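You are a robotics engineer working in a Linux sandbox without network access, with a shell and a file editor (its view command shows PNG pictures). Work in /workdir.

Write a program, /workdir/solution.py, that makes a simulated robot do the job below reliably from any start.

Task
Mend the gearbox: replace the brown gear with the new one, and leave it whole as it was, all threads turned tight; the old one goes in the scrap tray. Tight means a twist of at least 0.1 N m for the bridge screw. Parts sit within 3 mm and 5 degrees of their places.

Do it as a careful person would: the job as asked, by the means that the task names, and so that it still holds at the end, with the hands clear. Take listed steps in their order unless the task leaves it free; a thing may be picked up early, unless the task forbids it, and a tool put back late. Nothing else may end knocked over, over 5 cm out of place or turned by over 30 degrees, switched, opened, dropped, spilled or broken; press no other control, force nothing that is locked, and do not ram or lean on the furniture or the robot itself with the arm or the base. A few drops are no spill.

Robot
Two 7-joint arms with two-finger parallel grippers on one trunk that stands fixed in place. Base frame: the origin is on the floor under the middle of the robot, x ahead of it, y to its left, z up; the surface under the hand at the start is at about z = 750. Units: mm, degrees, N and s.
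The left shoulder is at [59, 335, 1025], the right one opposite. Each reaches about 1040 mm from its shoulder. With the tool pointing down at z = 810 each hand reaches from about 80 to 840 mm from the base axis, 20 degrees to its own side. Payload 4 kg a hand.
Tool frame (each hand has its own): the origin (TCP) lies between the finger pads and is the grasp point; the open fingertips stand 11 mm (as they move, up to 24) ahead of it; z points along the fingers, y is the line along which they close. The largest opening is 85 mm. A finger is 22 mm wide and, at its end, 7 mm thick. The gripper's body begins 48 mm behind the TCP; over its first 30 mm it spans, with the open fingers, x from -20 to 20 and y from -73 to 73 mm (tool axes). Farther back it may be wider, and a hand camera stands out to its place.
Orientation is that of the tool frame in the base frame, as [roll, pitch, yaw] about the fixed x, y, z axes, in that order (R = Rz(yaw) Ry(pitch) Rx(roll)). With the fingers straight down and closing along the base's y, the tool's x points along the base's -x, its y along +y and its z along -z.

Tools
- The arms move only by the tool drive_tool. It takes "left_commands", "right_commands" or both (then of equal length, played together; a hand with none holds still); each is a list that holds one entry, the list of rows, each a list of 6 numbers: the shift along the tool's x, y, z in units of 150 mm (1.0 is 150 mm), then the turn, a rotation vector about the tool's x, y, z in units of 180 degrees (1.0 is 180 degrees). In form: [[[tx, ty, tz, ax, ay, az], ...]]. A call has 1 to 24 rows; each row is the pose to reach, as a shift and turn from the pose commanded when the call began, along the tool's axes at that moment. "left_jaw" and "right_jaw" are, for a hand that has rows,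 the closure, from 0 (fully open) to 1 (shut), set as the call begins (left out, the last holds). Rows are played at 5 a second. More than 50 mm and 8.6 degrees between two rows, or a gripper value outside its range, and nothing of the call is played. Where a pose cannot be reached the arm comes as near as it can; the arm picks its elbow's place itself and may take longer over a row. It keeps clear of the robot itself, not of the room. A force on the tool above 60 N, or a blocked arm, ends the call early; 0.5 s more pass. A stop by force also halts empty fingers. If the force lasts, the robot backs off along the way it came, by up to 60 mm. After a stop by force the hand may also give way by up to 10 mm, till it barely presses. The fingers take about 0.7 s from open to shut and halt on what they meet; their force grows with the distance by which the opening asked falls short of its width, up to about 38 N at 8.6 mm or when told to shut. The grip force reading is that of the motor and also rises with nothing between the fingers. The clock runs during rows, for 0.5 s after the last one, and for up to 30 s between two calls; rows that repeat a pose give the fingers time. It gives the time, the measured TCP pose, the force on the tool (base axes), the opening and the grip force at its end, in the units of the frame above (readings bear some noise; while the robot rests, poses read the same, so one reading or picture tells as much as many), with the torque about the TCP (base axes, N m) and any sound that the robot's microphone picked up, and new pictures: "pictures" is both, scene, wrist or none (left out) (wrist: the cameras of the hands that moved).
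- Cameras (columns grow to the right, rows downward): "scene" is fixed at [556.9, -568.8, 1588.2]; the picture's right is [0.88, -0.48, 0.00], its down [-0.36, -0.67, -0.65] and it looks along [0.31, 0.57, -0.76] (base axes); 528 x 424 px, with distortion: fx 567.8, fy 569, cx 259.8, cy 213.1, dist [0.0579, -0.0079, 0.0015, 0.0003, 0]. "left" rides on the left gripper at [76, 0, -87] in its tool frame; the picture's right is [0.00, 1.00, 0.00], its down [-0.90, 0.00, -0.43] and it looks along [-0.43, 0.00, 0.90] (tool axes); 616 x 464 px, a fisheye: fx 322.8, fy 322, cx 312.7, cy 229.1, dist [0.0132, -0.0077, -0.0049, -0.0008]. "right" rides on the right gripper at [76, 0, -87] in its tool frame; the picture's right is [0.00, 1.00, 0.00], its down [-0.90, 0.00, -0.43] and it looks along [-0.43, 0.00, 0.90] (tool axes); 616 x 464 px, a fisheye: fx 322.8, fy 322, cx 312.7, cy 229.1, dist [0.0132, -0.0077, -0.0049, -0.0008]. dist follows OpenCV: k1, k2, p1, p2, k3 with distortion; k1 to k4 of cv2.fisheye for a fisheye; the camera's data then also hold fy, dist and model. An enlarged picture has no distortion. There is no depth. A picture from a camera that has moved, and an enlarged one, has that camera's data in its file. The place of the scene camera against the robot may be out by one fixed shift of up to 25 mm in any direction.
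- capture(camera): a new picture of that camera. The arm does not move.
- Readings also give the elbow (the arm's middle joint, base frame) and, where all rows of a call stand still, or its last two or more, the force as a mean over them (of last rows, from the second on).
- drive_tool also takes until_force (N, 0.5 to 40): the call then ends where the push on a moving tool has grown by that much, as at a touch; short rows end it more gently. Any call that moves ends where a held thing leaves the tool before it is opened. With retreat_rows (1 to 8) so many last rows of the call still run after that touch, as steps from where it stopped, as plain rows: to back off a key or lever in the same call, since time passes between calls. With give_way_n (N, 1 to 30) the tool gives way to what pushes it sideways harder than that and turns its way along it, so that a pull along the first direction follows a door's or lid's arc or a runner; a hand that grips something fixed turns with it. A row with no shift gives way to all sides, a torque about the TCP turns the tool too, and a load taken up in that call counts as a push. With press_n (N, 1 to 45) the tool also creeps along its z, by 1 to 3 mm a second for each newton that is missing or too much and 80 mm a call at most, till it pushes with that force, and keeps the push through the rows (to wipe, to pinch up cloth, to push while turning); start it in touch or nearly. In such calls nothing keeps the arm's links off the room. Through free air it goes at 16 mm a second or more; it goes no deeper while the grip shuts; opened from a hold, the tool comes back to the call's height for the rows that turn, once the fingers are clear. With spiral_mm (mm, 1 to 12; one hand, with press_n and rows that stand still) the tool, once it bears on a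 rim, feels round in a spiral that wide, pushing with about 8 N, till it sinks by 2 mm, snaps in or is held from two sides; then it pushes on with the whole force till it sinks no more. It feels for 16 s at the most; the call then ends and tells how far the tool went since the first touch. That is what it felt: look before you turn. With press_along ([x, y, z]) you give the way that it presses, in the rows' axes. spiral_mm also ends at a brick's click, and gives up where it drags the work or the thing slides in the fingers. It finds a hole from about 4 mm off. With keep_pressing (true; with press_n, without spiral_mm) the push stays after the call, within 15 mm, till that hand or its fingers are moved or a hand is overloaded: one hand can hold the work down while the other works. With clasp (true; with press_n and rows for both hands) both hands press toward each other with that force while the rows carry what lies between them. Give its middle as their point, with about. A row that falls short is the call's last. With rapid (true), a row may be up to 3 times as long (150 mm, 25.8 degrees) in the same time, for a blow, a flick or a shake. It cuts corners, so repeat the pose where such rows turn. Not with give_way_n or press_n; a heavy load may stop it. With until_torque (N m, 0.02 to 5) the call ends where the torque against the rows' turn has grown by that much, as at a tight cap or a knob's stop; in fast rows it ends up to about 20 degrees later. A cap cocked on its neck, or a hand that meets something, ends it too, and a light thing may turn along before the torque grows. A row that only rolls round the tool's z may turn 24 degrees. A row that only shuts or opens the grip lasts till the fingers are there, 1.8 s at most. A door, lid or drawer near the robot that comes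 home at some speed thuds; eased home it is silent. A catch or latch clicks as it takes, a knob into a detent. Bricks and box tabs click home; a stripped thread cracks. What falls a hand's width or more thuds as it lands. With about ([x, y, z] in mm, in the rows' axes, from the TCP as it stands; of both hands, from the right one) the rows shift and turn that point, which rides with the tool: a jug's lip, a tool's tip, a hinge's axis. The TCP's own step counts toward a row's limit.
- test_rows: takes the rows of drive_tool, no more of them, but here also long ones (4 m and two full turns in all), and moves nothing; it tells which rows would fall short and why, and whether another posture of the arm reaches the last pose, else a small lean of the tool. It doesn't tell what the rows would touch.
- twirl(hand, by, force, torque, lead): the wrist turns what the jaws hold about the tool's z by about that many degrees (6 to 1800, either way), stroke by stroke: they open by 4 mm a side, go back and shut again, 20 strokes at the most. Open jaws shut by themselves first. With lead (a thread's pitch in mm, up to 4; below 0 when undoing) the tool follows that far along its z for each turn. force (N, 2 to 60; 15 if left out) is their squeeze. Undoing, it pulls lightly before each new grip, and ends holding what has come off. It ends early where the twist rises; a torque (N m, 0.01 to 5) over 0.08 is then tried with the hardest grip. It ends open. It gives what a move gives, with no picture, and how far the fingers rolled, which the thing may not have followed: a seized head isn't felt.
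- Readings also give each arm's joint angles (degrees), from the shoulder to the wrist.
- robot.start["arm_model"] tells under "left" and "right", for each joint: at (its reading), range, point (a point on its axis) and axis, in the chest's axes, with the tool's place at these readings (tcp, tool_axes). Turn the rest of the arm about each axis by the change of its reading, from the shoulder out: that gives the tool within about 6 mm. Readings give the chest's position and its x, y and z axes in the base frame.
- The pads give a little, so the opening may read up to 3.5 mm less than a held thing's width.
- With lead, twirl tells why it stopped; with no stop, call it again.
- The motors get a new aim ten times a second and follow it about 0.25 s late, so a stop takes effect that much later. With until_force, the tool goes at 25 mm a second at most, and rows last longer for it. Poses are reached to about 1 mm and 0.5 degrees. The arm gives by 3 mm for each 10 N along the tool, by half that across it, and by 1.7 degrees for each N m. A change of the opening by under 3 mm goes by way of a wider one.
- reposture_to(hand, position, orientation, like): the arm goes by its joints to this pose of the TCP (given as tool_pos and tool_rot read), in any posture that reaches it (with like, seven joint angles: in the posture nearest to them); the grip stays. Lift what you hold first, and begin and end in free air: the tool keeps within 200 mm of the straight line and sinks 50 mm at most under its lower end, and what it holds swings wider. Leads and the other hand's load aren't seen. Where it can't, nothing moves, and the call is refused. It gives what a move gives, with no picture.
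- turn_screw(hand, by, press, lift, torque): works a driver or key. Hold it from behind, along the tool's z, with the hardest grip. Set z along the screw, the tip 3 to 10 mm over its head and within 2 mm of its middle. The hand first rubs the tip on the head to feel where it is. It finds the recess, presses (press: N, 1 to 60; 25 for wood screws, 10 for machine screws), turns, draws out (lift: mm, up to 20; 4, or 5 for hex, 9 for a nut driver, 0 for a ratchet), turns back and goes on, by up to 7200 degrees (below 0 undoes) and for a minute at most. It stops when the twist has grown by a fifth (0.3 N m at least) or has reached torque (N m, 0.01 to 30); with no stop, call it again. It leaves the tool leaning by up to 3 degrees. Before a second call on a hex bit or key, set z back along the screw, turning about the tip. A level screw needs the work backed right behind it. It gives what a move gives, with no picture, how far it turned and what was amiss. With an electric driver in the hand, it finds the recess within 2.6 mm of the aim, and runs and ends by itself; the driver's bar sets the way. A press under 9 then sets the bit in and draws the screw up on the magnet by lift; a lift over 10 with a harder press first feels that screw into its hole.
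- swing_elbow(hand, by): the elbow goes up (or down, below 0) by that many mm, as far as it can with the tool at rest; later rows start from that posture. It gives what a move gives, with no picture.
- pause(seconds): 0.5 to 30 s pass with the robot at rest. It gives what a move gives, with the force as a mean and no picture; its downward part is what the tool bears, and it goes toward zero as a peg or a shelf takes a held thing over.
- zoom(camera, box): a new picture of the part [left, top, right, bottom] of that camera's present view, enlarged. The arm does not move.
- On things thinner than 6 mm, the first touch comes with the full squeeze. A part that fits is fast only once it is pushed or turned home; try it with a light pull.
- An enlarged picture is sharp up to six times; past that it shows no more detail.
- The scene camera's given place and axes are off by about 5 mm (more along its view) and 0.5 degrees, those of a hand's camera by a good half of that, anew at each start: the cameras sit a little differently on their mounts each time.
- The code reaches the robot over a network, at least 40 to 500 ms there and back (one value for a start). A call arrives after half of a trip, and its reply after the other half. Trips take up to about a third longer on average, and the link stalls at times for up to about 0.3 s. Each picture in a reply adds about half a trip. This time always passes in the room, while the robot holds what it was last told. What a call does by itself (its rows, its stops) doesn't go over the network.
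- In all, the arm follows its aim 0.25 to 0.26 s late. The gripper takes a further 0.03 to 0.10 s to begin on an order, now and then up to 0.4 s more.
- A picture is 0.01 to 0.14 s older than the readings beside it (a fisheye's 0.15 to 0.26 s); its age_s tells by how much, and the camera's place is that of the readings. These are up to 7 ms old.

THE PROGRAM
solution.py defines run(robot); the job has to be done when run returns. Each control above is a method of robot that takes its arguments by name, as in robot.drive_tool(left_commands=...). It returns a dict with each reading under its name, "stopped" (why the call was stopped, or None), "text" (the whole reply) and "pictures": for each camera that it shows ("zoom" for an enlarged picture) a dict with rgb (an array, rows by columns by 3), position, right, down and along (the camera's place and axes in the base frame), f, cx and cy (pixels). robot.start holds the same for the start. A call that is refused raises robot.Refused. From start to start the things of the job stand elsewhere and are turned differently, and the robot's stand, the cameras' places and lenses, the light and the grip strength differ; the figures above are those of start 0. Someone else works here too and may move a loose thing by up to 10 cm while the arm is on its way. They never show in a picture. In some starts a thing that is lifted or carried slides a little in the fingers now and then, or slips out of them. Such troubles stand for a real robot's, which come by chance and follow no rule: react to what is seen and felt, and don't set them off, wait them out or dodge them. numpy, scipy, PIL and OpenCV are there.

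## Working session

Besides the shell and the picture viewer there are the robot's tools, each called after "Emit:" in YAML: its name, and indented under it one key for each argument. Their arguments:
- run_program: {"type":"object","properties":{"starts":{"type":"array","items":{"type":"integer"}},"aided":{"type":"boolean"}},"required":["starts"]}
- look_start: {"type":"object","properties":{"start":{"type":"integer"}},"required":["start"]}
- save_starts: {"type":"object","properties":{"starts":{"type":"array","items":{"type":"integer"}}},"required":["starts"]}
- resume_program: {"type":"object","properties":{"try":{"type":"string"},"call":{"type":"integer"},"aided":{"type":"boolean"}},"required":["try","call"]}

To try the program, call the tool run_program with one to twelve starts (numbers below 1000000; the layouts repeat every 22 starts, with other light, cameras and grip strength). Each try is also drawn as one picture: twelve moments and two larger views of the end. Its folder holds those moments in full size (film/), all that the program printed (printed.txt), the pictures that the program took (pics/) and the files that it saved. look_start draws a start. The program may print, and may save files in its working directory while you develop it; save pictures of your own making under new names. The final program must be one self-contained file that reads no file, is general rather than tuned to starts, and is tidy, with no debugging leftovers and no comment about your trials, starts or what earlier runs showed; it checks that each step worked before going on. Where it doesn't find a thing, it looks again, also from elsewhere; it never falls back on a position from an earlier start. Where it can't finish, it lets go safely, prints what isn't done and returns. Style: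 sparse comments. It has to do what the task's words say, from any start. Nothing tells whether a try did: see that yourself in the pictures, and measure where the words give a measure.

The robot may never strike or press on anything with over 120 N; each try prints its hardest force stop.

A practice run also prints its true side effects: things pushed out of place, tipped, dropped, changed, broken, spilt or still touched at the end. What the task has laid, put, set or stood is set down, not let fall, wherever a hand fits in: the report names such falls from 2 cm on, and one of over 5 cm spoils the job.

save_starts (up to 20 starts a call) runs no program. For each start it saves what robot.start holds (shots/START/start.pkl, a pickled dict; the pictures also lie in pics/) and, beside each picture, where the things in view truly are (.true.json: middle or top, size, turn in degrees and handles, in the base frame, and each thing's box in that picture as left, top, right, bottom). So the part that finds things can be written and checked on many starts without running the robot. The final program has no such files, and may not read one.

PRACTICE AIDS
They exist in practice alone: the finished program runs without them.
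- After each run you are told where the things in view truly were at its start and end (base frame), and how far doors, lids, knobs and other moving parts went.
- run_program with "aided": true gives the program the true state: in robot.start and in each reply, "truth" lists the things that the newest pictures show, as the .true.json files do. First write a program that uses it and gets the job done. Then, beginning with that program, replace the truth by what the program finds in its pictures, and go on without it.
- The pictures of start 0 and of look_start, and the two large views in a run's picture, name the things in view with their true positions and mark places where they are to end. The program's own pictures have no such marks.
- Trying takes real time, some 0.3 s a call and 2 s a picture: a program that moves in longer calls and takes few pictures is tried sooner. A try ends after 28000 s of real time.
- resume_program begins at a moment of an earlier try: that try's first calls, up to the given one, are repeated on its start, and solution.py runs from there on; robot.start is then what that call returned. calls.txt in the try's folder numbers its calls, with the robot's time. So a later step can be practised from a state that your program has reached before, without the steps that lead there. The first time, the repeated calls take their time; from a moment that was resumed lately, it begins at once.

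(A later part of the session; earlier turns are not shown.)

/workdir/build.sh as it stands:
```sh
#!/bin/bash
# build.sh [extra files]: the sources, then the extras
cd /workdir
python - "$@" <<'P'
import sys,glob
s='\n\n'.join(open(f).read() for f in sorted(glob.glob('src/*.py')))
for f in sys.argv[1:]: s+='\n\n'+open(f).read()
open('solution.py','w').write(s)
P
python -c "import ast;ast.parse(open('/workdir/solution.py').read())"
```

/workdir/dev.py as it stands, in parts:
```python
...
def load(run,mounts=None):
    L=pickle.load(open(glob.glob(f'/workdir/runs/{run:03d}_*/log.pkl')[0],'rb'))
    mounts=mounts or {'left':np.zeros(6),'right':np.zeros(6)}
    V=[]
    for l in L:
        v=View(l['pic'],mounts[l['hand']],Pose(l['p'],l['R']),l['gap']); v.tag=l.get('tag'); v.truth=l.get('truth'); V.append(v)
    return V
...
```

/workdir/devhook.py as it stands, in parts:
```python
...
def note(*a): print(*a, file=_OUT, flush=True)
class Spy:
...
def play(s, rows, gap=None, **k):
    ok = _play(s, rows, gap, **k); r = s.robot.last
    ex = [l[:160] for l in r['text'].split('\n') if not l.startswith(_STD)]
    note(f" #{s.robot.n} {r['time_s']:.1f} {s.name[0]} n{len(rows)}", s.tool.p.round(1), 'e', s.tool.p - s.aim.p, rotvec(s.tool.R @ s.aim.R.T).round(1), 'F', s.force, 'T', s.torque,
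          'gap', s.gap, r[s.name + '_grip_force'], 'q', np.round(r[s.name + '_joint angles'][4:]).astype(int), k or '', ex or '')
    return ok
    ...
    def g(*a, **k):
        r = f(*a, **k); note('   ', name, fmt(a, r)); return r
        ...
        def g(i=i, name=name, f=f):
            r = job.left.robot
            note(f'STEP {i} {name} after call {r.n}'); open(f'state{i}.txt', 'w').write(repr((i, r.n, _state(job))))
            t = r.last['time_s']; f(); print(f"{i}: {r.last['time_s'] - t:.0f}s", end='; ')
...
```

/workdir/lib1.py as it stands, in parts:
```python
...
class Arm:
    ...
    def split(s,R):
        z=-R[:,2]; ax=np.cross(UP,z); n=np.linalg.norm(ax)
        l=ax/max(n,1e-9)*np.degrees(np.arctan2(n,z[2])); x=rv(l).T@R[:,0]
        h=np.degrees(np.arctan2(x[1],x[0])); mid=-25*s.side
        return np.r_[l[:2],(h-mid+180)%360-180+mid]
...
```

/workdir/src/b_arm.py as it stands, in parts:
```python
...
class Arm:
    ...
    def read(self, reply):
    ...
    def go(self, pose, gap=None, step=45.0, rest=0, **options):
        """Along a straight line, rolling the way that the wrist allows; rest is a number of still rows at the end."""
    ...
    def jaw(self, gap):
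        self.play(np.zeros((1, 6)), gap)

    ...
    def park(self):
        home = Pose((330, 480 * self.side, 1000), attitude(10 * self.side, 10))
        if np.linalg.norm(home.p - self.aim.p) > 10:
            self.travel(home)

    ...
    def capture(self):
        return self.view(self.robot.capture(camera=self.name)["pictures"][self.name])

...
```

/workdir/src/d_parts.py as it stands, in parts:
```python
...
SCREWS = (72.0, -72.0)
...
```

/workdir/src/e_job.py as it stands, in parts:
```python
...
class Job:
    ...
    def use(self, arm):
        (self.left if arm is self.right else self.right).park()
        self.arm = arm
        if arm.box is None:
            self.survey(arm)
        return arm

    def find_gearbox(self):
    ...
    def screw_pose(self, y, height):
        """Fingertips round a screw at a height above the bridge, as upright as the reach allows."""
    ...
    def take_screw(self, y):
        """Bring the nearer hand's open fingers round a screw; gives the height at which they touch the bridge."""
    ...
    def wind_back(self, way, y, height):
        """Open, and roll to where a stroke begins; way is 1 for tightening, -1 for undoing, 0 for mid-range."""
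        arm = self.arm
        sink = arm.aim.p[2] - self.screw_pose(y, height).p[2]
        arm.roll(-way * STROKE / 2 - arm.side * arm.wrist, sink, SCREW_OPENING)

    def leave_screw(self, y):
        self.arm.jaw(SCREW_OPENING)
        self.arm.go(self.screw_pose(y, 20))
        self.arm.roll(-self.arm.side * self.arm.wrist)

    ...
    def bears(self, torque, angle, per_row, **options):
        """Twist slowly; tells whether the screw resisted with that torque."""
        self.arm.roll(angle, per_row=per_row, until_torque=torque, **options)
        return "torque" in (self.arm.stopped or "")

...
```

```bash
cd /workdir && sed -n '/STEP 2 /,$p' runs/027_start101/log.txt | head -34 | sed -e 's/the commanded pose.*//' | cut -c1-250
```

```text
STEP 2 undo the second screw after call 37
 #38 138.0 r n1 [ 647.2 -193.4  911.1] e [0.86 0.21 0.69] [-0.1  0.   0.1] F [-1.   0.4 -0.5] T [0.03 0.   0.  ] gap 16.4 0.0 q [58 88  7]  
 #39 139.6 r n6 [ 646.5 -106.7  911.4] e [ 0.29 -0.33 -1.22] [-0.1  0.3 -0.2] F [-0.4 -0.1 -0.4] T [-0.02 -0.01 -0.01] gap 85.1 0.2 q [ 73  99 -16]  ['right hand out of reach, approached as far as the arm can: row 3 (row 3: joint 1 at its end (1 is a
 #40 picture 5 right
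    fit GEARBOX [ 646.19 -122.48  849.17] yaw -0.30 tilt [0. 0.] moved [-0.19 -0.36  0.06] 0.81  in tool [-9.2  12.61 62.25]
 #41 141.3 r n2 [ 646.9 -106.2  910.9] e [ 0.68 -0.55 -1.4 ] [ 0.3  0.1 -0.2] F [-0.8 -0.2  0.7] T [ 0.   -0.01  0.  ] gap 16.0 0.2 q [ 73  98 -16]  ['right hand out of reach, approached as far as the arm can: row 1 (row 1: joint 1 at its end (1 is a
 #42 142.3 r n24 [ 647.1 -104.8  911. ] e [ 0.87 -0.35 -0.53] [ 0.2  0.2 -0.7] F [0.4 0.2 0.2] T [ 0.02 -0.02  0.01] gap 16.0 0.0 q [ 70  97 -16] {'until_force': 4} ['right hand out of reach, approached as far as the arm can: row 2 (row 2: joint 1 at
 #43 143.3 r n1 [ 647.1 -104.8  910.9] e [ 0.87 -0.35 -0.63] [ 0.2  0.2 -0.7] F [ 0.6 -0.6 -0.1] T [-0.01 -0.02 -0.02] gap 21.8 0.1 q [ 70  97 -16]  
 #44 144.2 r n1 [ 647.1 -105.3  912.1] e [ 0.87 -0.85 -0.43] [ 0.2  0.2 -0.7] F [-0.6  0.6  0. ] T [-0.03  0.01  0.  ] gap 21.8 0.1 q [ 70  97 -16] {'until_force': 20} 
STEP 2 undo the second screw after call 44
 #45 145.5 r n4 [ 647.2 -105.2  911.8] e [ 0.97 -0.75 -0.73] [ 0.4 -0.1 -0.9] F [0.2 0.8 0. ] T [-0.03  0.02  0.01] gap 85.0 0.0 q [ 72  98 -17]  ['right hand out of reach, approached as far as the arm can: row 1 (row 1: joint 1 at its end (1 is at t
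 #46 picture 6 right
    fit GEARBOX [ 646.19 -122.18  849.22] yaw -0.32 tilt [0. 0.] moved [0.   0.31 0.04] 0.83  in tool [-10.93  13.79  62.35]
 #47 147.2 r n2 [ 646.8 -103.9  911.3] e [ 0.57 -0.15 -0.91] [ 0.4 -0.  -0.8] F [0.  0.  0.4] T [-0.04 -0.01  0.02] gap 15.5 0.1 q [ 73  99 -18]  ['right hand out of reach, approached as far as the arm can: row 1 (row 1: joint 1 at its end (1 is at t
 #48 148.2 r n24 [ 647.7 -103.8  911. ] e [ 1.47 -0.58 -0.87] [ 0.4 -0.2 -1.3] F [-0.2  0.4 -0.2] T [-0.01  0.02 -0.01] gap 15.5 0.1 q [ 71  97 -17] {'until_force': 4} ['right hand out of reach, approached as far as the arm can: row 2 (row 2: joint 1
 #49 149.4 r n1 [ 647.6 -103.7  911. ] e [ 1.37 -0.48 -0.87] [ 0.5 -0.1 -1.3] F [0.5 0.  0.5] T [0.01 0.01 0.01] gap 21.6 0.1 q [ 71  97 -17]  
 #50 150.3 r n1 [ 648.4 -104.7  913.1] e [ 2.17 -1.48  0.23] [ 0.5 -0.1 -1.4] F [0.6 0.6 0.3] T [0.01 0.01 0.01] gap 21.6 0.0 q [ 71  97 -17] {'until_force': 20} 
STEP 2 undo the second screw after call 50
 #51 151.1 r n4 [ 648.5 -104.6  913.4] e [ 2.27 -1.38  0.53] [ 0.5 -0.1 -1.4] F [-0.5 -0.4  0.1] T [ 0.02  0.01 -0.01] gap 85.0 0.2 q [ 71  97 -17]  ['right hand out of reach, approached as far as the arm can: row 1 (row 1: joint 1 at its end (1 is a
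 #52 picture 7 right
    fit GEARBOX [ 646.24 -122.38  849.24] yaw -0.32 tilt [0. 0.] moved [ 0.05 -0.2   0.03] 0.86  in tool [-12.44  13.62  63.7 ]
 #53 152.7 r n2 [ 649.  -103.7  912.1] e [0. 0. 0.] [0. 0. 0.] F [-0.7  0.2  0.6] T [ 0.    0.   -0.02] gap 16.3 0.0 q [ 70  96 -18]  ['right hand out of reach, approached as far as the arm can: row 1 (row 1: joint 1 at its end (1 is at the shoulder)
 #54 153.8 r n24 [ 650.4 -103.3  910.8] e [ 1.44 -0.44 -0.75] [ 0.  -0.  -0.5] F [ 0.4 -0.3 -1.5] T [-0.02  0.02  0.02] gap 16.3 0.1 q [ 70  96 -18] {'until_force': 4} ['right hand out of reach, approached as far as the arm can: row 2 (row 2: joint 1
 #55 154.8 r n1 [ 650.4 -103.3  910.9] e [ 1.44 -0.44 -0.65] [ 0.  -0.  -0.5] F [0.7 0.  0.1] T [0.01 0.02 0.04] gap 21.9 0.1 q [ 70  96 -18]  
 #56 155.7 r n1 [ 650.4 -103.3  910.9] e [ 1.44 -0.44 -1.65] [ 0.  -0.  -0.5] F [-0.5  0.  -0.5] T [-0.02 -0.01  0.  ] gap 21.9 0.1 q [ 70  96 -18] {'until_force': 20} 
STEP 2 undo the second screw after call 56
 #57 157.0 r n4 [ 650.5 -102.2  910.5] e [ 1.57 -0.01 -2.07] [ 0.1 -0.2 -0.4] F [ 0.1 -0.4  0.5] T [-0.02  0.03  0.03] gap 85.1 0.1 q [ 71  97 -18]  ['right hand out of reach, approached as far as the arm can: row 1 (row 1: joint 1 at its end (1 is a
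 #58 picture 8 right
    fit GEARBOX [ 646.18 -122.23  849.23] yaw -0.33 tilt [0. 0.] moved [-0.06  0.15 -0.01] 0.85  in tool [-15.5   15.04  60.38]
 #59 158.7 r n2 [ 650.4 -101.9  910.1] e [ 1.53 -1.05 -1.83] [ 0.2 -0.1 -0.4] F [ 0.2 -1.1 -0.2] T [-0.02 -0.01 -0.02] gap 16.0 0.1 q [ 74  98 -19]  ['right hand out of reach, approached as far as the arm can: row 1 (row 1: joint 1 at its end (1 is a
 #60 159.7 r n24 [ 650.9 -100.9  909.9] e [ 2.07 -0.88 -1.46] [ 0.3 -0.3 -0.7] F [ 1.2 -0.1  0.1] T [0.03 0.04 0.  ] gap 16.0 0.0 q [ 75  98 -20] {'until_force': 4} ['right hand out of reach, approached as far as the arm can: row 2 (row 2: joint 1 at
 #61 160.7 r n1 [ 650.9 -100.7  909.8] e [ 2.07 -0.68 -1.56] [ 0.3 -0.3 -0.7] F [0.1 0.  0.1] T [0.04 0.01 0.01] gap 22.1 0.1 q [ 75  98 -20]  
 #62 161.6 r n1 [ 650.5 -100.8  910.4] e [ 1.67 -0.78 -1.96] [ 0.3 -0.2 -0.7] F [ 0.2 -0.3  0.2] T [ 0.01 -0.02  0.04] gap 22.1 0.0 q [ 74  98 -19] {'until_force': 20} 
 #63 164.8 r n12 [ 329.1 -471.1  993. ] e [0. 0. 0.] [0. 0. 0.] F [-0.1 -0.5  0.9] T [0.01 0.02 0.01] gap 22.1 0.2 q [ 53  96 -58]  
```

```bash
cd /workdir && cat > tight.py <<'E'
import re,sys,glob
for d in sorted(glob.glob(f'runs/{sys.argv[1]}_*')):
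    t=open(d+'/log.txt').read(); line=[]
    for st in ('STEP 9','STEP 10'):
        if st+' ' not in t: continue
        part=t.split(st+' ')[1].split('STEP')[0]
        out=[];g=[]
        for l in part.split('\n'):
            m=re.search(r' ([lr]) n(\d+) \[(.*?)\] e .* gap (\S+) (\S+) q \[(.*?)\] (.*)',l)
            if not m: continue
            th=re.search(r"until_torque': ([\d.]+)",l)
            if th:
                k=round(float(th.group(1)),2)
                stop='T' if 'torque grew' in l else 'L' if 'left the tool' in l else 'B' if 'blocked' in l else '?' if 'stopped' in l else '-'
                row=re.search(r'in row (\d+)',l)
                out.append(('' if k==0.3 else (' W' if 'press_n' in l else ' P')+str(k)[1:])+stop+(row.group(1) if row else '')); h=m.group(1)
                if k==0.3: g.append(float(m.group(5)))
        line.append(f"{h} {sorted(g)[len(g)//2]:.0f}N "+''.join(out))
    print(d[9:],' | '.join(line))
E
python tight.py 027
```

```text
start100 l 21N --------- P.14- W.18- W.18- W.12T2 | r 21N --------- P.14- W.18- W.18- W.12T14
start101 
start102 l 33N -------L8- P.14- W.18- W.18- W.12T2 | r 34N --------- P.14- W.18- W.18- W.12T2
start103 l 30N --------L7 P.14- W.18T20 | r 30N --------- P.14- W.18- W.18- W.12T12
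start104 r 22N --------- P.14- W.18B20 W.18B20 W.12T11 | r 22N --------- P.14- W.18- W.18- W.12- W.12T11
start105 r 30N --------- P.14- W.18- W.18- W.12T8 | r 30N --------- P.14- W.18- W.18- W.12T3
start106 l 41N --------- P.14T7 | r 41N --------- P.14- W.18T8
start107 l 40N -------L6- P.14- W.18- W.18T7 | r 41N -------L7- P.14L3 W.18- W.18- W.12T2
start108 r 37N --------- P.14- W.18- W.18- W.12T3 | r 37N --------- P.14T2
start109 l 31N --------- P.14- W.18- W.18- W.12T2 | l 31N --------- P.14- W.18- W.18- W.12T2
start110 l 42N --------- P.14- W.18- W.18- W.12T2 | r 42N --------- P.14T7
start20 r 21N --------- P.14- W.18- W.18- W.12T16 | r 21N --------- P.14- W.18- W.18- W.12T3
```

```bash
cd /workdir && python - <<'E'
import pickle,numpy as np
s=pickle.load(open('shots/13/start.pkl','rb'))
for k in ('left','right'):
    m=s['arm_model'][k]; print(k,{a:np.round(m[a],1).tolist() for a in ('at','range')})
print(s['text'][-900:])
E
grep -o "right hand out of reach.*" runs/027_start101/log.txt | head -1; grep -h "until_torque': 0.25" runs/025_start4/log.txt | cut -c1-260; grep -c "out of reach" runs/027_*/log.txt | tr '\n' ' '; grep -h -o "joint [0-9] at its end" runs/027_*/log.txt | sort | uniq -c
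sed -i "s/np.round(r\[s.name + '_joint angles'\]\[4:\])/np.round(r[s.name + '_joint angles'])/" devhook.py
cat > x7.py <<'E'
def _exp(job):
    job.find_gearbox()
    y = SCREWS[1]
    floor = job.take_screw(y); arm = job.arm; r = arm.robot
    def yaw(tag):
        arm.jaw(16); arm.go(job.screw_pose(y, 25)); arm.jaw(60)
        rep = r.capture(camera=arm.name); note('YAW', tag, [(t['centre'][:2], t['yaw']) for t in rep.get('truth') or [] if 'bridge screw' in t['name']]); arm.jaw(16)
        arm.go(job.screw_pose(y, floor + 1), step=4, rest=2)
    import re
    def test(speed, thr, shut=True):
        job.wind_back(0, y, floor + 0.6)
        if shut: arm.jaw(0)
        ok = job.bears(thr, min(speed * 10, 140), speed)
        m = re.search(r'row (\d+)', arm.stopped or '')
        return f"{thr}:{('T' if ok else 'L') + m.group(1) if m else '-'}"
    for speed in (3, 6, 12, 24):
        note('RES free', speed, [test(speed, t, False) for t in (0.06, 0.08, 0.1)])
        out = []
        for thr in (0.1, 0.12, 0.14, 0.16, 0.18, 0.2, 0.23, 0.26, 0.3):
            out.append(test(speed, thr))
            if len(out) > 1 and out[-1][-1] == out[-2][-1] == '-': break
        note('RES', speed, out); yaw(speed)
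    job.leave_screw(y); arm.park()
Job.steps = lambda job: [('exp', lambda: _exp(job))]
Job.recover = lambda job: 1 / 0
E
./build.sh devhook.py x7.py
```

```text
left {'at': [8.4, 19.2, -29.5, 74.6, 9.3, 88.6, 143.3], 'range': [[-175.0, 175.0], [-126.0, 126.0], [-175.0, 175.0], [2.0, 145.0], [-175.0, 175.0], [-117.0, 117.0], [-175.0, 175.0]]}
right {'at': [-43.1, 32.8, -80.2, 89.2, 32.4, 85.4, 141.8], 'range': [[-175.0, 175.0], [-126.0, 126.0], [-175.0, 175.0], [2.0, 145.0], [-175.0, 175.0], [-117.0, 117.0], [-175.0, 175.0]]}
time_s: 0.0
left_tool_pos: [443.0, 123.0, 1107.0]
left_tool_rot: [-180.0, 0.0, 180.0]
left_ft_force: [-0.1, 0.6, 0.9]
left_ft_torque: [-0.02, 0.01, 0.01]
left_finger_gap: 85.4
left_grip_force: 0.1
left_joint angles: [8.4, 19.2, -29.5, 74.6, 9.3, 88.6, 143.3]
left_elbow: [194.9, 312.9, 1420.7]
right_tool_pos: [458.1, -291.8, 1050.5]
right_tool_rot: [-180.0, 0.0, -180.0]
right_ft_force: [0.0, -0.1, -0.3]
right_ft_torque: [0.0, -0.01, -0.02]
right_finger_gap: 85.1
right_grip_force: 0.1
right_joint angles: [-43.1, 32.8, -80.2, 89.2, 32.5, 85.4, 141.8]
right_elbow: [214.5, -490.5, 1381.9]
chest position: [0.1, -0.1, 1024.9]
chest axes: [[1.0, -0.0002, 0.0], [0.0002, 1.0, 0.0], [0.0, 0.0, 1.0]]
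right hand out of reach, approached as far as the arm can: row 3 (row 3: joint 1 at its end (1 is at the shoulder); short by 19.0 mm and 3.0 degrees)']
 #19 46.1 r n16 [596.3   0.1 874.1] e [0.32 0.29 0.7 ] [ 0.1 -0.1  0.1] F [ 0.1 -0.8  0.3] T [0.01 0.01 0.  ] gap 10.5 40.7 q [ -52   85 -116] {'until_torque': 0.25} 
 #82 144.8 r n16 [ 595.1 -144.6  874.3] e [0.25 0.05 0.8 ] [-0.  -0.1  0. ] F [0.1 1.  0.4] T [ 0.06 -0.04  0.04] gap 10.0 41.1 q [-52  79 -90] {'until_torque': 0.25} ['stops so far: 3, the hardest at 60 N']
runs/027_start100/log.txt:0 runs/027_start101/log.txt:12 runs/027_start102/log.txt:0 runs/027_start103/log.txt:0 runs/027_start104/log.txt:0 runs/027_start105/log.txt:0 runs/027_start106/log.txt:0 runs/027_start107/log.txt:0 runs/027_start108/log.txt:0 runs/027_start109/log.txt:0 runs/027_start110/log.txt:0 runs/027_start20/log.txt:0      12 joint 1 at its end
```

Emit:
run_program:
  starts: [20,4]
  aided: true

```text
start 20: the program ran to its end; ended at 187 s after 94 calls; force stops 0; side effects: none; picture: runs/028_start20/film.png
truly, at the start (base frame, mm): new gear middle [686.0, -336.0, 773.0], turned 0.0 degrees; blue output gear middle [696.0, -156.0, 832.0], turned 3.0 degrees; red bearing bridge middle [696.0, -122.0, 852.0], turned -90.0 degrees; bridge screw middle [696.0, -50.0, 844.0], turned -90.0 degrees; bridge screw middle [696.0, -194.0, 844.0], turned -90.0 degrees; brown gear middle [696.0, -118.0, 827.0], turned 84.0 degrees; drive scrap top [690.0, 142.0, 762.0], turned -90.0 degrees; yellow cross screwdriver middle [622.0, -310.0, 773.0], turned -90.0 degrees; scrap tray middle [690.0, 142.0, 770.0], turned -90.0 degrees; gearbox frame middle [696.0, -122.0, 803.0], turned -90.0 degrees; repair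 board middle [670.0, -120.0, 759.0], turned -90.0 degrees
truly, at the end (base frame, mm): new gear middle [686.0, -336.0, 773.0], turned 0.0 degrees; blue output gear middle [695.0, -156.0, 832.0], turned 3.0 degrees; red bearing bridge middle [696.0, -122.0, 852.0], turned -90.0 degrees; bridge screw middle [696.0, -50.0, 844.0], turned -90.0 degrees; bridge screw middle [696.0, -194.0, 844.0], turned -100.0 degrees; brown gear middle [695.0, -118.0, 827.0], turned 83.0 degrees; drive scrap top [690.0, 142.0, 762.0], turned -90.0 degrees; yellow cross screwdriver middle [622.0, -310.0, 773.0], turned -90.0 degrees
truly, parts that move: parts scale tare button slides from 0 (shut) to 2 (open) mm: -0 at the start, -0 to -0 on the way, -0 at the end; tight bore of the green idler wheel slides from 0 (shut) to 5 (open) mm: 0 at the start, 0 to 0 on the way, 0 at the end
The gearbox is mended.

start 4: the program ran to its end; ended at 279 s after 160 calls; force stops 0; side effects: none; picture: runs/028_start4/film.png
truly, at the start (base frame, mm): new gear middle [663.0, -268.0, 773.0], turned -57.0 degrees; blue output gear middle [596.0, -106.0, 832.0], turned 3.0 degrees; red bearing bridge middle [596.0, -72.0, 852.0], turned -90.0 degrees; bridge screw middle [596.0, 0.0, 844.0], turned -90.0 degrees; bridge screw middle [596.0, -144.0, 844.0], turned -90.0 degrees; brown gear middle [596.0, -68.0, 827.0], turned 84.0 degrees; drive scrap top [590.0, 192.0, 762.0], turned -90.0 degrees; yellow cross screwdriver middle [522.0, -260.0, 773.0], turned -90.0 degrees; gearbox frame middle [596.0, -72.0, 803.0], turned -90.0 degrees; repair board middle [570.0, -70.0, 759.0], turned -90.0 degrees; scrap tray middle [590.0, 192.0, 770.0], turned -90.0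 degrees; ball bearing middle [735.0, -250.0, 753.0], turned -90.0 degrees; tight bore of the green idler wheel middle [750.0, -310.0, 758.0], slid to 0.0 (shut 0.0, open 5.0); green idler wheel middle [750.0, -310.0, 756.0], turned -90.0 degrees; parts scale tare button middle [739.0, -165.0, 769.0], slid to -0.0 (shut 0.0, open 2.0)
truly, at the end (base frame, mm): new gear middle [663.0, -268.0, 773.0], turned -57.0 degrees; blue output gear middle [595.0, -106.0, 832.0], turned 3.0 degrees; red bearing bridge middle [596.0, -72.0, 852.0], turned -90.0 degrees; bridge screw middle [596.0, 0.0, 844.0], turned -90.0 degrees; bridge screw middle [595.0, -144.0, 844.0], turned -117.0 degrees; brown gear middle [595.0, -68.0, 827.0], turned 83.0 degrees; drive scrap top [590.0, 192.0, 762.0], turned -90.0 degrees; yellow cross screwdriver middle [522.0, -260.0, 773.0], turned -90.0 degrees
truly, parts that move: tight bore of the green idler wheel slides from 0 (shut) to 5 (open) mm: 0 at the start, 0 to 0 on the way, 0 at the end; parts scale tare button slides from 0 (shut) to 2 (open) mm: -0 at the start, -0 to -0 on the way, -0 at the end
The gearbox is mended.
```

```bash
cd /workdir && for s in 20 4; do grep -h -E "^(YAW|RES)" runs/028_start$s/log.txt; done; grep -o "q \[[^]]*\]" runs/028_start20/log.txt | awk 'NR%12==0'
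```

```text
RES free 3 ['0.06:-', '0.08:-', '0.1:-']
RES 3 ['0.1:-', '0.12:-']
YAW 3 [([696.0, -50.0], -90.0), ([696.0, -194.0], -96.0)]
RES free 6 ['0.06:-', '0.08:-', '0.1:-']
RES 6 ['0.1:-', '0.12:-']
YAW 6 [([696.0, -50.0], -90.0), ([696.0, -194.0], -97.0)]
RES free 12 ['0.06:-', '0.08:-', '0.1:-']
RES 12 ['0.1:-', '0.12:-']
YAW 12 [([696.0, -50.0], -90.0), ([696.0, -194.0], -99.0)]
RES free 24 ['0.06:-', '0.08:-', '0.1:-']
RES 24 ['0.1:-', '0.12:-']
YAW 24 [([696.0, -50.0], -90.0), ([696.0, -194.0], -100.0)]
RES free 3 ['0.06:-', '0.08:-', '0.1:-']
RES 3 ['0.1:T10', '0.12:T3', '0.14:T3', '0.16:T4', '0.18:T5', '0.2:T6', '0.23:-', '0.26:-']
YAW 3 [([596.0, 0.0], -90.0), ([595.0, -144.0], -111.0)]
RES free 6 ['0.06:-', '0.08:-', '0.1:-']
RES 6 ['0.1:T3', '0.12:T4', '0.14:T5', '0.16:T5', '0.18:T5', '0.2:-', '0.23:-']
YAW 6 [([596.0, 0.0], -90.0), ([596.0, -144.0], -114.0)]
RES free 12 ['0.06:-', '0.08:-', '0.1:-']
RES 12 ['0.1:T3', '0.12:T3', '0.14:T3', '0.16:T3', '0.18:T3', '0.2:T3', '0.23:-', '0.26:-']
YAW 12 [([596.0, 0.0], -90.0), ([595.0, -144.0], -116.0)]
RES free 24 ['0.06:-', '0.08:-', '0.1:-']
RES 24 ['0.1:T1', '0.12:T2', '0.14:T2', '0.16:T2', '0.18:T2', '0.2:-', '0.23:-']
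YAW 24 [([596.0, 0.0], -90.0), ([595.0, -144.0], -117.0)]
q [  3  58 -27  49  23  78   2]
q [ -6  66 -61  49  54  86 -31]
q [ -7  70 -73  48  64  91  -2]
q [  -1   60  -39   49   34   79 -112]
q [   0   58  -36   47   31   82 -117]
q [  30   61   53   51  -44   83 -140]
q [ -2  60 -46  45  38  86 -37]
```

```bash
cd /workdir && grep -o -E "^ #[0-9]+ [0-9.]+ . n[0-9]+|q \[[^]]*\]" runs/027_start101/log.txt | paste - - | head -36 | awk '{printf "%s %s %s %s %s %s; ", $1,$4,$6,$7,$8,$9}'; cat > solution.py <<'E'
def run(robot):
    s = robot.start
    print({k: s[k] for k in s if 'joint' in k or 'elbow' in k})
    print([l for l in s['text'].split('\n') if 'allow' in l or 'reach' in l])
    r = robot.swing_elbow(hand='right', by=150)
    print({k: r[k] for k in r if 'right' in k and ('joint' in k or 'elbow' in k or 'pos' in k)}, r['text'][:300])
E
```

```text
#1 n24 [-3 56 33] ; #2 n2 [-4 54 25] ; #3 n24 [ 58 70 -66]; #4 n2 [ 66 75 -78]; #6 n15 [67 99 42] ; #8 n13 [ 83 56 -65]; #10 n13 [ 58 94 -98]; #12 n13 [ 67 94 -22]; #14 n1 [ 68 92 -23]; #15 n5 [ 68 91 -23]; #16 n12 [ 69 90 -24]; #17 n1 [ 68 91 -24]; #18 n9 [ 49 78 -148]; #19 n16 [ 80 99 153]; #20 n16 [ 46 77 -144]; #21 n16 [ 79 99 157]; #22 n17 [ 43 75 -143]; #23 n16 [ 79 99 156]; #24 n16 [ 44 76 -143]; #25 n16 [ 79 99 156]; #26 n16 [ 43 75 -143]; #27 n16 [ 79 99 156]; #28 n16 [ 45 76 -143]; #29 n16 [ 78 99 156]; #30 n17 [ 42 74 -142]; #31 n16 [ 79 99 156]; #32 n5 [ 79 99 156]; #33 n5 [ 79 99 156]; #34 n1 [ 79 99 156]; #35 n1 [ 79 99 156]; #36 n1 [ 78 100 156]; #37 n7 [58 86 6] ; #38 n1 [58 88 7] ; #39 n6 [ 73 99 -16]; #41 n2 [ 73 98 -16]; #42 n24 [ 70 97 -16]; 
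```

Emit:
resume_program:
  try: "runs/027_start101"
  call: 39

```text
start 101: the program ran to its end; ended at 141 s after 1 calls; force stops 0; side effects: none; picture: runs/029_start101/film.png
truly, at the start (base frame, mm): new gear middle [749.0, -319.0, 769.0], turned -136.0 degrees; blue output gear middle [646.0, -156.0, 832.0], turned 3.0 degrees; red bearing bridge middle [646.0, -122.0, 852.0], turned -90.0 degrees; bridge screw middle [646.0, -50.0, 844.0], turned -90.0 degrees; bridge screw middle [646.0, -194.0, 844.0], turned -90.0 degrees; brown gear middle [646.0, -118.0, 827.0], turned 84.0 degrees; drive scrap top [640.0, 142.0, 762.0], turned -90.0 degrees; yellow cross screwdriver middle [572.0, -310.0, 773.0], turned -90.0 degrees; scrap tray middle [640.0, 142.0, 770.0], turned -90.0 degrees; gearbox frame middle [646.0, -122.0, 803.0], turned -90.0 degrees; repair board middle [620.0, -120.0, 759.0], turned -90.0 degrees
truly, at the end (base frame, mm): new gear middle [749.0, -319.0, 769.0], turned -136.0 degrees; blue output gear middle [645.0, -156.0, 832.0], turned 3.0 degrees; red bearing bridge middle [646.0, -122.0, 852.0], turned -90.0 degrees; bridge screw middle [646.0, -50.0, 844.0], turned -90.0 degrees; bridge screw middle [645.0, -194.0, 850.0], turned -48.0 degrees; brown gear middle [646.0, -118.0, 827.0], turned 84.0 degrees; drive scrap top [640.0, 142.0, 762.0], turned -90.0 degrees; gearbox frame middle [646.0, -122.0, 803.0], turned -90.0 degrees; repair board middle [620.0, -120.0, 759.0], turned -90.0 degrees; parts scale tare button middle [789.0, -215.0, 769.0], slid to -0.0 (shut 0.0, open 2.0); yellow cross screwdriver middle [572.0, -310.0, 773.0], turned -90.0 degrees; parts scale middle [875.0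, -160.0, 759.0], turned -90.0 degrees; ball bearing middle [785.0, -300.0, 753.0], turned -90.0 degrees; scrap tray middle [640.0, 142.0, 770.0], turned -90.0 degrees; parts tray middle [825.0, 65.0, 760.0], turned -90.0 degrees; tight bore of the green idler wheel middle [800.0, -360.0, 758.0], slid to 0.0 (shut 0.0, open 5.0)
truly, parts that move: parts scale tare button slides from 0 (shut) to 2 (open) mm: -0 at the start, -0 to -0 on the way, -0 at the end; tight bore of the green idler wheel slides from 0 (shut) to 5 (open) mm: 0 at the start, 0 to 0 on the way, 0 at the end
{'left_joint angles': [-26.3, -3.1, 6.3, 119.9, -4.2, 53.9, 25.0], 'left_elbow': [38.7, 324.3, 1446.9], 'right_joint angles': [175.5, -71.0, 92.7, 54.8, 72.7, 98.9, -16.3], 'right_elbow': [456.8, -348.3, 1168.9], "right joints allow a turn about the tool's z of": [160.0, -190.0]}
['right hand out of reach, approached as far as the arm can: row 3 (row 3: joint 1 at its end (1 is at the shoulder); short by 19.0 mm and 3.0 degrees)', "right joints allow a turn about the tool's z of: [160.0, -190.0]"]
{'right_tool_pos': [646.4, -106.9, 912.2], 'right_joint angles': [175.4, -70.2, 94.4, 55.0, 71.2, 98.0, -16.0], 'right_elbow': [453.2, -350.3, 1173.3]} time_s: 140.6
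left_tool_pos: [331.0, 480.1, 998.0]
left_tool_rot: [-179.8, -10.0, 9.8]
left_ft_force: [0.0, -0.4, 0.5]
left_ft_torque: [-0.02, 0.01, -0.02]
left_finger_gap: 85.4
left_grip_force: 0.0
left_joint angles: [-26.3, -3.1, 6.3, 119.9, -4.2, 53.9, 25.0]
left_elbow: [38.7, 324.3, 1446.9]
righ
```

```bash
cd /workdir && cat > x8.py <<'E'
def _exp(job):
    r = job.left.robot
    note('q0', r.start['left_joint angles'], r.start['right_joint angles'], r.start['right_tool_pos'])
    job.find_gearbox(); job.use(job.left)
Job.steps = lambda job: [('exp', lambda: _exp(job))]
E
./build.sh devhook.py x8.py; python - <<'E'
import json,glob,pickle,numpy as np
tops={}
for f in glob.glob('/workdir/shots/*/pics/*scene*.true.json')+glob.glob('/workdir/shots/*/*scene*.true.json'):
    d=json.load(open(f)); d=d if isinstance(d,list) else d.get('things',d)
    for t in d:
        c=t.get('centre') or t.get('top'); 
        if c and t.get('size'): tops[t['name']]=max(tops.get(t['name'],(0,)),(c[2]+t['size'][2]/2,c[0],c[1]))
print(sorted(((v,k) for k,v in tops.items()),reverse=True)[:8])
for i in range(22):
    s=pickle.load(open(f'/workdir/shots/{i}/start.pkl','rb')); print(i,np.round(s['left_joint angles'][:4]).astype(int),np.round(s['right_joint angles'][:4]).astype(int),end=';')
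E
```

```text
Traceback (most recent call last):
  File "<stdin>", line 7, in <module>
IndexError: list index out of range
```

Emit:
run_program:
  starts: [101]
  aided: true

```text
start 101: the program ran to its end; ended at 44 s after 19 calls; force stops 0; side effects: none; picture: runs/030_start101/film.png
truly, at the start (base frame, mm): new gear middle [749.0, -319.0, 769.0], turned -136.0 degrees; blue output gear middle [646.0, -156.0, 832.0], turned 3.0 degrees; red bearing bridge middle [646.0, -122.0, 852.0], turned -90.0 degrees; bridge screw middle [646.0, -50.0, 844.0], turned -90.0 degrees; bridge screw middle [646.0, -194.0, 844.0], turned -90.0 degrees; brown gear middle [646.0, -118.0, 827.0], turned 84.0 degrees; drive scrap top [640.0, 142.0, 762.0], turned -90.0 degrees; yellow cross screwdriver middle [572.0, -310.0, 773.0], turned -90.0 degrees; scrap tray middle [640.0, 142.0, 770.0], turned -90.0 degrees; gearbox frame middle [646.0, -122.0, 803.0], turned -90.0 degrees; repair board middle [620.0, -120.0, 759.0], turned -90.0 degrees
truly, at the end (base frame, mm): new gear middle [749.0, -319.0, 769.0], turned -136.0 degrees; blue output gear middle [646.0, -156.0, 832.0], turned 3.0 degrees; red bearing bridge middle [646.0, -122.0, 852.0], turned -90.0 degrees; bridge screw middle [646.0, -50.0, 844.0], turned -90.0 degrees; bridge screw middle [646.0, -194.0, 844.0], turned -90.0 degrees; brown gear middle [646.0, -118.0, 827.0], turned 84.0 degrees; drive scrap top [640.0, 142.0, 762.0], turned -90.0 degrees; yellow cross screwdriver middle [572.0, -310.0, 773.0], turned -90.0 degrees
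truly, parts that move: parts scale tare button slides from 0 (shut) to 2 (open) mm: -0 at the start, -0 to -0 on the way, -0 at the end; tight bore of the green idler wheel slides from 0 (shut) to 5 (open) mm: 0 at the start, 0 to 0 on the way, 0 at the end
The gearbox is mended.
```

```bash
cd /workdir && grep -E "^( #.* n[0-9]|q0)" runs/030_start101/log.txt | sed -e 's/ e \[.* q / q /' | cut -c1-140
```

```text
q0 [5.5, 18.3, -29.9, 82.0, 9.1, 82.0, 144.5] [121.6, -34.5, 82.0, 89.6, 34.3, 94.7, 141.9] [435.2, -326.0, 1095.2]
 #1 5.4 l n24 [ 337.3  454.9 1005.6] q [-24  -4   4 119  -3  56  33]  
 #2 6.4 l n2 [331.1 480.4 998. ] q [-27  -3   6 120  -4  54  25]  
 #3 11.9 r n24 [ 550.5  -50.7 1020.8] q [175 -37 112  89  58  70 -66]  
 #4 12.9 r n2 [ 556.2  -40.  1016.7] q [175 -42 105  88  66  75 -78]  
 #6 17.3 r n15 [ 645.2 -136.4  947.8] q [172 -66  96  55  67  99  42]  
 #8 20.7 r n13 [ 587.9 -142.6  926.6] q [150 -52  98 110  84  56 -65]  
 #10 24.1 r n13 [ 636.2 -113.4  946.5] q [175 -62 106  55  58  94 -98]  
 #12 27.7 r n11 [ 331.4 -477.9 1001.8] q [ 90 -60  52 121  53  96 -55]  
 #13 32.1 l n18 [636.7 -98.4 943.3] q [ 30  60 -27  31  24  83  64]  
 #15 35.5 l n13 [592.7 -80.1 919.7] q [ 33  36  -7  93  16  16 -14]  
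 #17 38.9 l n13 [ 623.9 -121.9  943.2] q [ 40  58   6  31  -5  82 -69]  
 #19 44.3 l n15 [ 332.   479.3 1000.9] q [ -5  -4  26 120  -2  54  22]  
```

```bash
cd /workdir && sed -n '/STEP 8 /,/STEP 9/p' runs/027_start100/log.txt | head -22 | sed -e 's/the commanded pose.*//; s/ e \[.*\] F / F /; s/ T \[[^]]*\]//' | cut -c1-200; echo; sed -n '/STEP 6 /,/STEP 7/p' runs/027_start108/log.txt | head -32 | sed -e 's/the commanded pose.*//; s/ e \[.*\] F / F /; s/ T \[[^]]*\]//' | cut -c1-200 | tail -24
```

```text
STEP 8 put the bridge back after call 184
 #185 493.6 l n13 [519.9 141.1 911.4] F [-0.2 -1.1 -1. ] gap 60.5 0.1 q [39 59 40]  
 #186 495.4 l n4 [521.3 142.2 830.6] F [-0.3  1.4  0. ] gap 60.5 0.1 q [45 50 38]  
 #187 picture 29 left
    fit BRIDGE [520.86 149.96 771.43] yaw 0.06 tilt [-0. -0.] moved [0.21 0.19 0.25] 0.94  in tool [-25.54   0.11  54.15]
 #188 497.8 l n1 [520.4 142.5 808.2] F [-0.3 -1.2 -0.1] gap 32.2 0.0 q [48 47 37]  
 #189 501.1 l n12 [520.4 142.6 785.7] F [ 0.2 -1.4 -1. ] gap 32.2 0.0 q [50 45 36] {'until_force': 4} 
 #190 502.9 l n3 [520.5 142.8 786.1] F [0.6 0.4 1.1] gap 22.1 21.0 q [50 45 36]  
 #192 507.9 l n1 [520.8 142.4 806.2] F [-0.4  0.6  0. ] gap 6.1 0.1 q [48 47 37]  
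 #193 513.0 l n13 [520.5 142.5 909.8] F [-0.4  0.6 -0.7] gap 6.1 0.1 q [39 59 40] {'until_force': 20} 
STEP 8 put the bridge back after call 193
 #194 514.8 l n4 [520.5 142.8 831.7] F [ 0.2  0.1 -0.1] gap 60.0 0.0 q [46 50 38]  
 #195 picture 30 left
    fit BRIDGE [520.67 148.14 771.41] yaw 0.02 tilt [-0. -0.] moved [ 0.02 -1.64  0.23] 0.94  in tool [-23.82   0.08  55.52]
 #196 517.2 l n1 [521.  140.7 808.5] F [-0.8 -0.3  0.9] gap 31.9 0.0 q [48 47 37]  
 #197 520.6 l n12 [520.7 140.4 786.1] F [ 0.2 -0.2 -0.5] gap 31.9 0.2 q [50 44 36] {'until_force': 4} 
 #198 522.3 l n3 [520.6 140.5 786. ] F [-0.1  1.   0.1] gap 21.9 20.3 q [50 44 36]  
 #199 526.0 l n14 [520.5 140.7 807. ] F [-0.3 -0.5 -1.2] gap 21.9 20.4 q [48 46 37] {'until_force': 10} 
 #200 527.6 l n3 [519.9 142.1 910.1] F [-0.3 -0.8 -0.6] gap 21.9 20.6 q [39 59 40]  
 #201 529.3 l n4 [595.6  18.8 908.4] F [ 0.   0.1 -0.7] gap 21.9 20.7 q [40 67 39]  
 #202 530.9 l n3 [595.9  19.8 880.9] F [ 0.4  0.6 -0.6] gap 21.9 21.1 q [42 64 38]  
 #203 picture 31 left

 #131 picture 19 right
    locate_gear new gear [ 685.17 -336.92  757.91] yaw -0.07 tilt [-0.23  0.26] 0.90 in tool [-68.12  21.72 152.82]
 #132 345.7 r n3 [ 683.8 -336.5  909.6] F [ 0.5  0.3 -0.1] gap 85.4 0.2 q [-35  61   8]  
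 #133 347.1 r n4 [ 683.  -336.   853.1] F [-0.4 -0.3  0.9] gap 85.4 0.0 q [-39  54  11]  
 #134 picture 20 right
    locate_gear new gear [ 685.13 -336.49  757.71] yaw 0.01 tilt [-0.2   0.23] 0.90 in tool [-17.12  -0.98  94.06]
 #135 348.6 r n1 [ 682.4 -336.1  822.8] F [-0.4 -0.1 -0.1] gap 36.0 0.2 q [-40  50  12]  
 #136 350.6 r n13 [ 682.8 -335.6  812.1] F [ 0.2 -0.4  2. ] gap 36.0 0.4 q [-41  49  13] {'until_force': 5} ["stopped in row 7 (right hand): the force on the tool changed by as much as was asked; 
 #137 351.6 r n1 [ 682.8 -335.4  811.6] F [ 1.1 -0.5  0.5] gap 42.0 0.5 q [-41  49  13]  
 #138 356.9 r n13 [ 682.4 -335.   908.6] F [ 1.4  0.3 -0.5] gap 42.0 0.1 q [-34  60   8] {'until_force': 20} 
STEP 6 fit the new gear after call 138
 #139 359.1 r n7 [ 650.4 -123.6  920.9] F [-0.4 -0.1 -0.3] gap 85.2 0.1 q [-33  48   2]  
 #140 picture 21 right
    fit FRAME [ 695.14 -122.87  848.57] yaw -0.28 tilt [0. 0.] moved [-0.47  0.35 -0.03] 0.9  in tool [17.29 -0.81 83.31]
 #141 361.1 r n7 [ 621.1 -336.6  926.9] F [-0.9  0.1 -0.1] gap 85.2 0.1 q [-40  33  35]  
 #142 picture 22 right
    gear_candidates [array([ 670.17, -363.92,  764.  ]), array([ 840.17, -214.92,  764.  ]), array([ 579.17, -526.92,  764.  ])]
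 #143 picture 23 right
    locate_gear new gear [ 670.54 -363.08  757.66] yaw 2.63 tilt [-0.31 -0.06] 0.90 in tool [-26.61  26.56 173.86]
 #144 363.6 r n3 [ 667.5 -362.2  910.6] F [-0.2  0.   0.8] gap 85.2 0.0 q [-35  58  15]  
 #145 365.0 r n4 [ 666.6 -362.2  852.6] F [0.4 0.2 0.7] gap 85.2 0.0 q [-38  50  17]  
 #146 picture 24 right
    locate_gear new gear [ 670.47 -362.68  758.01] yaw 2.67 tilt [-0.17  0.19] 0.91 in tool [-15.83  -1.08  93.44]
 #147 366.6 r n1 [ 666.5 -361.3  823.1] F [-0.1  0.6 -0.1] gap 36.5 0.1 q [-40  48  19]  
```

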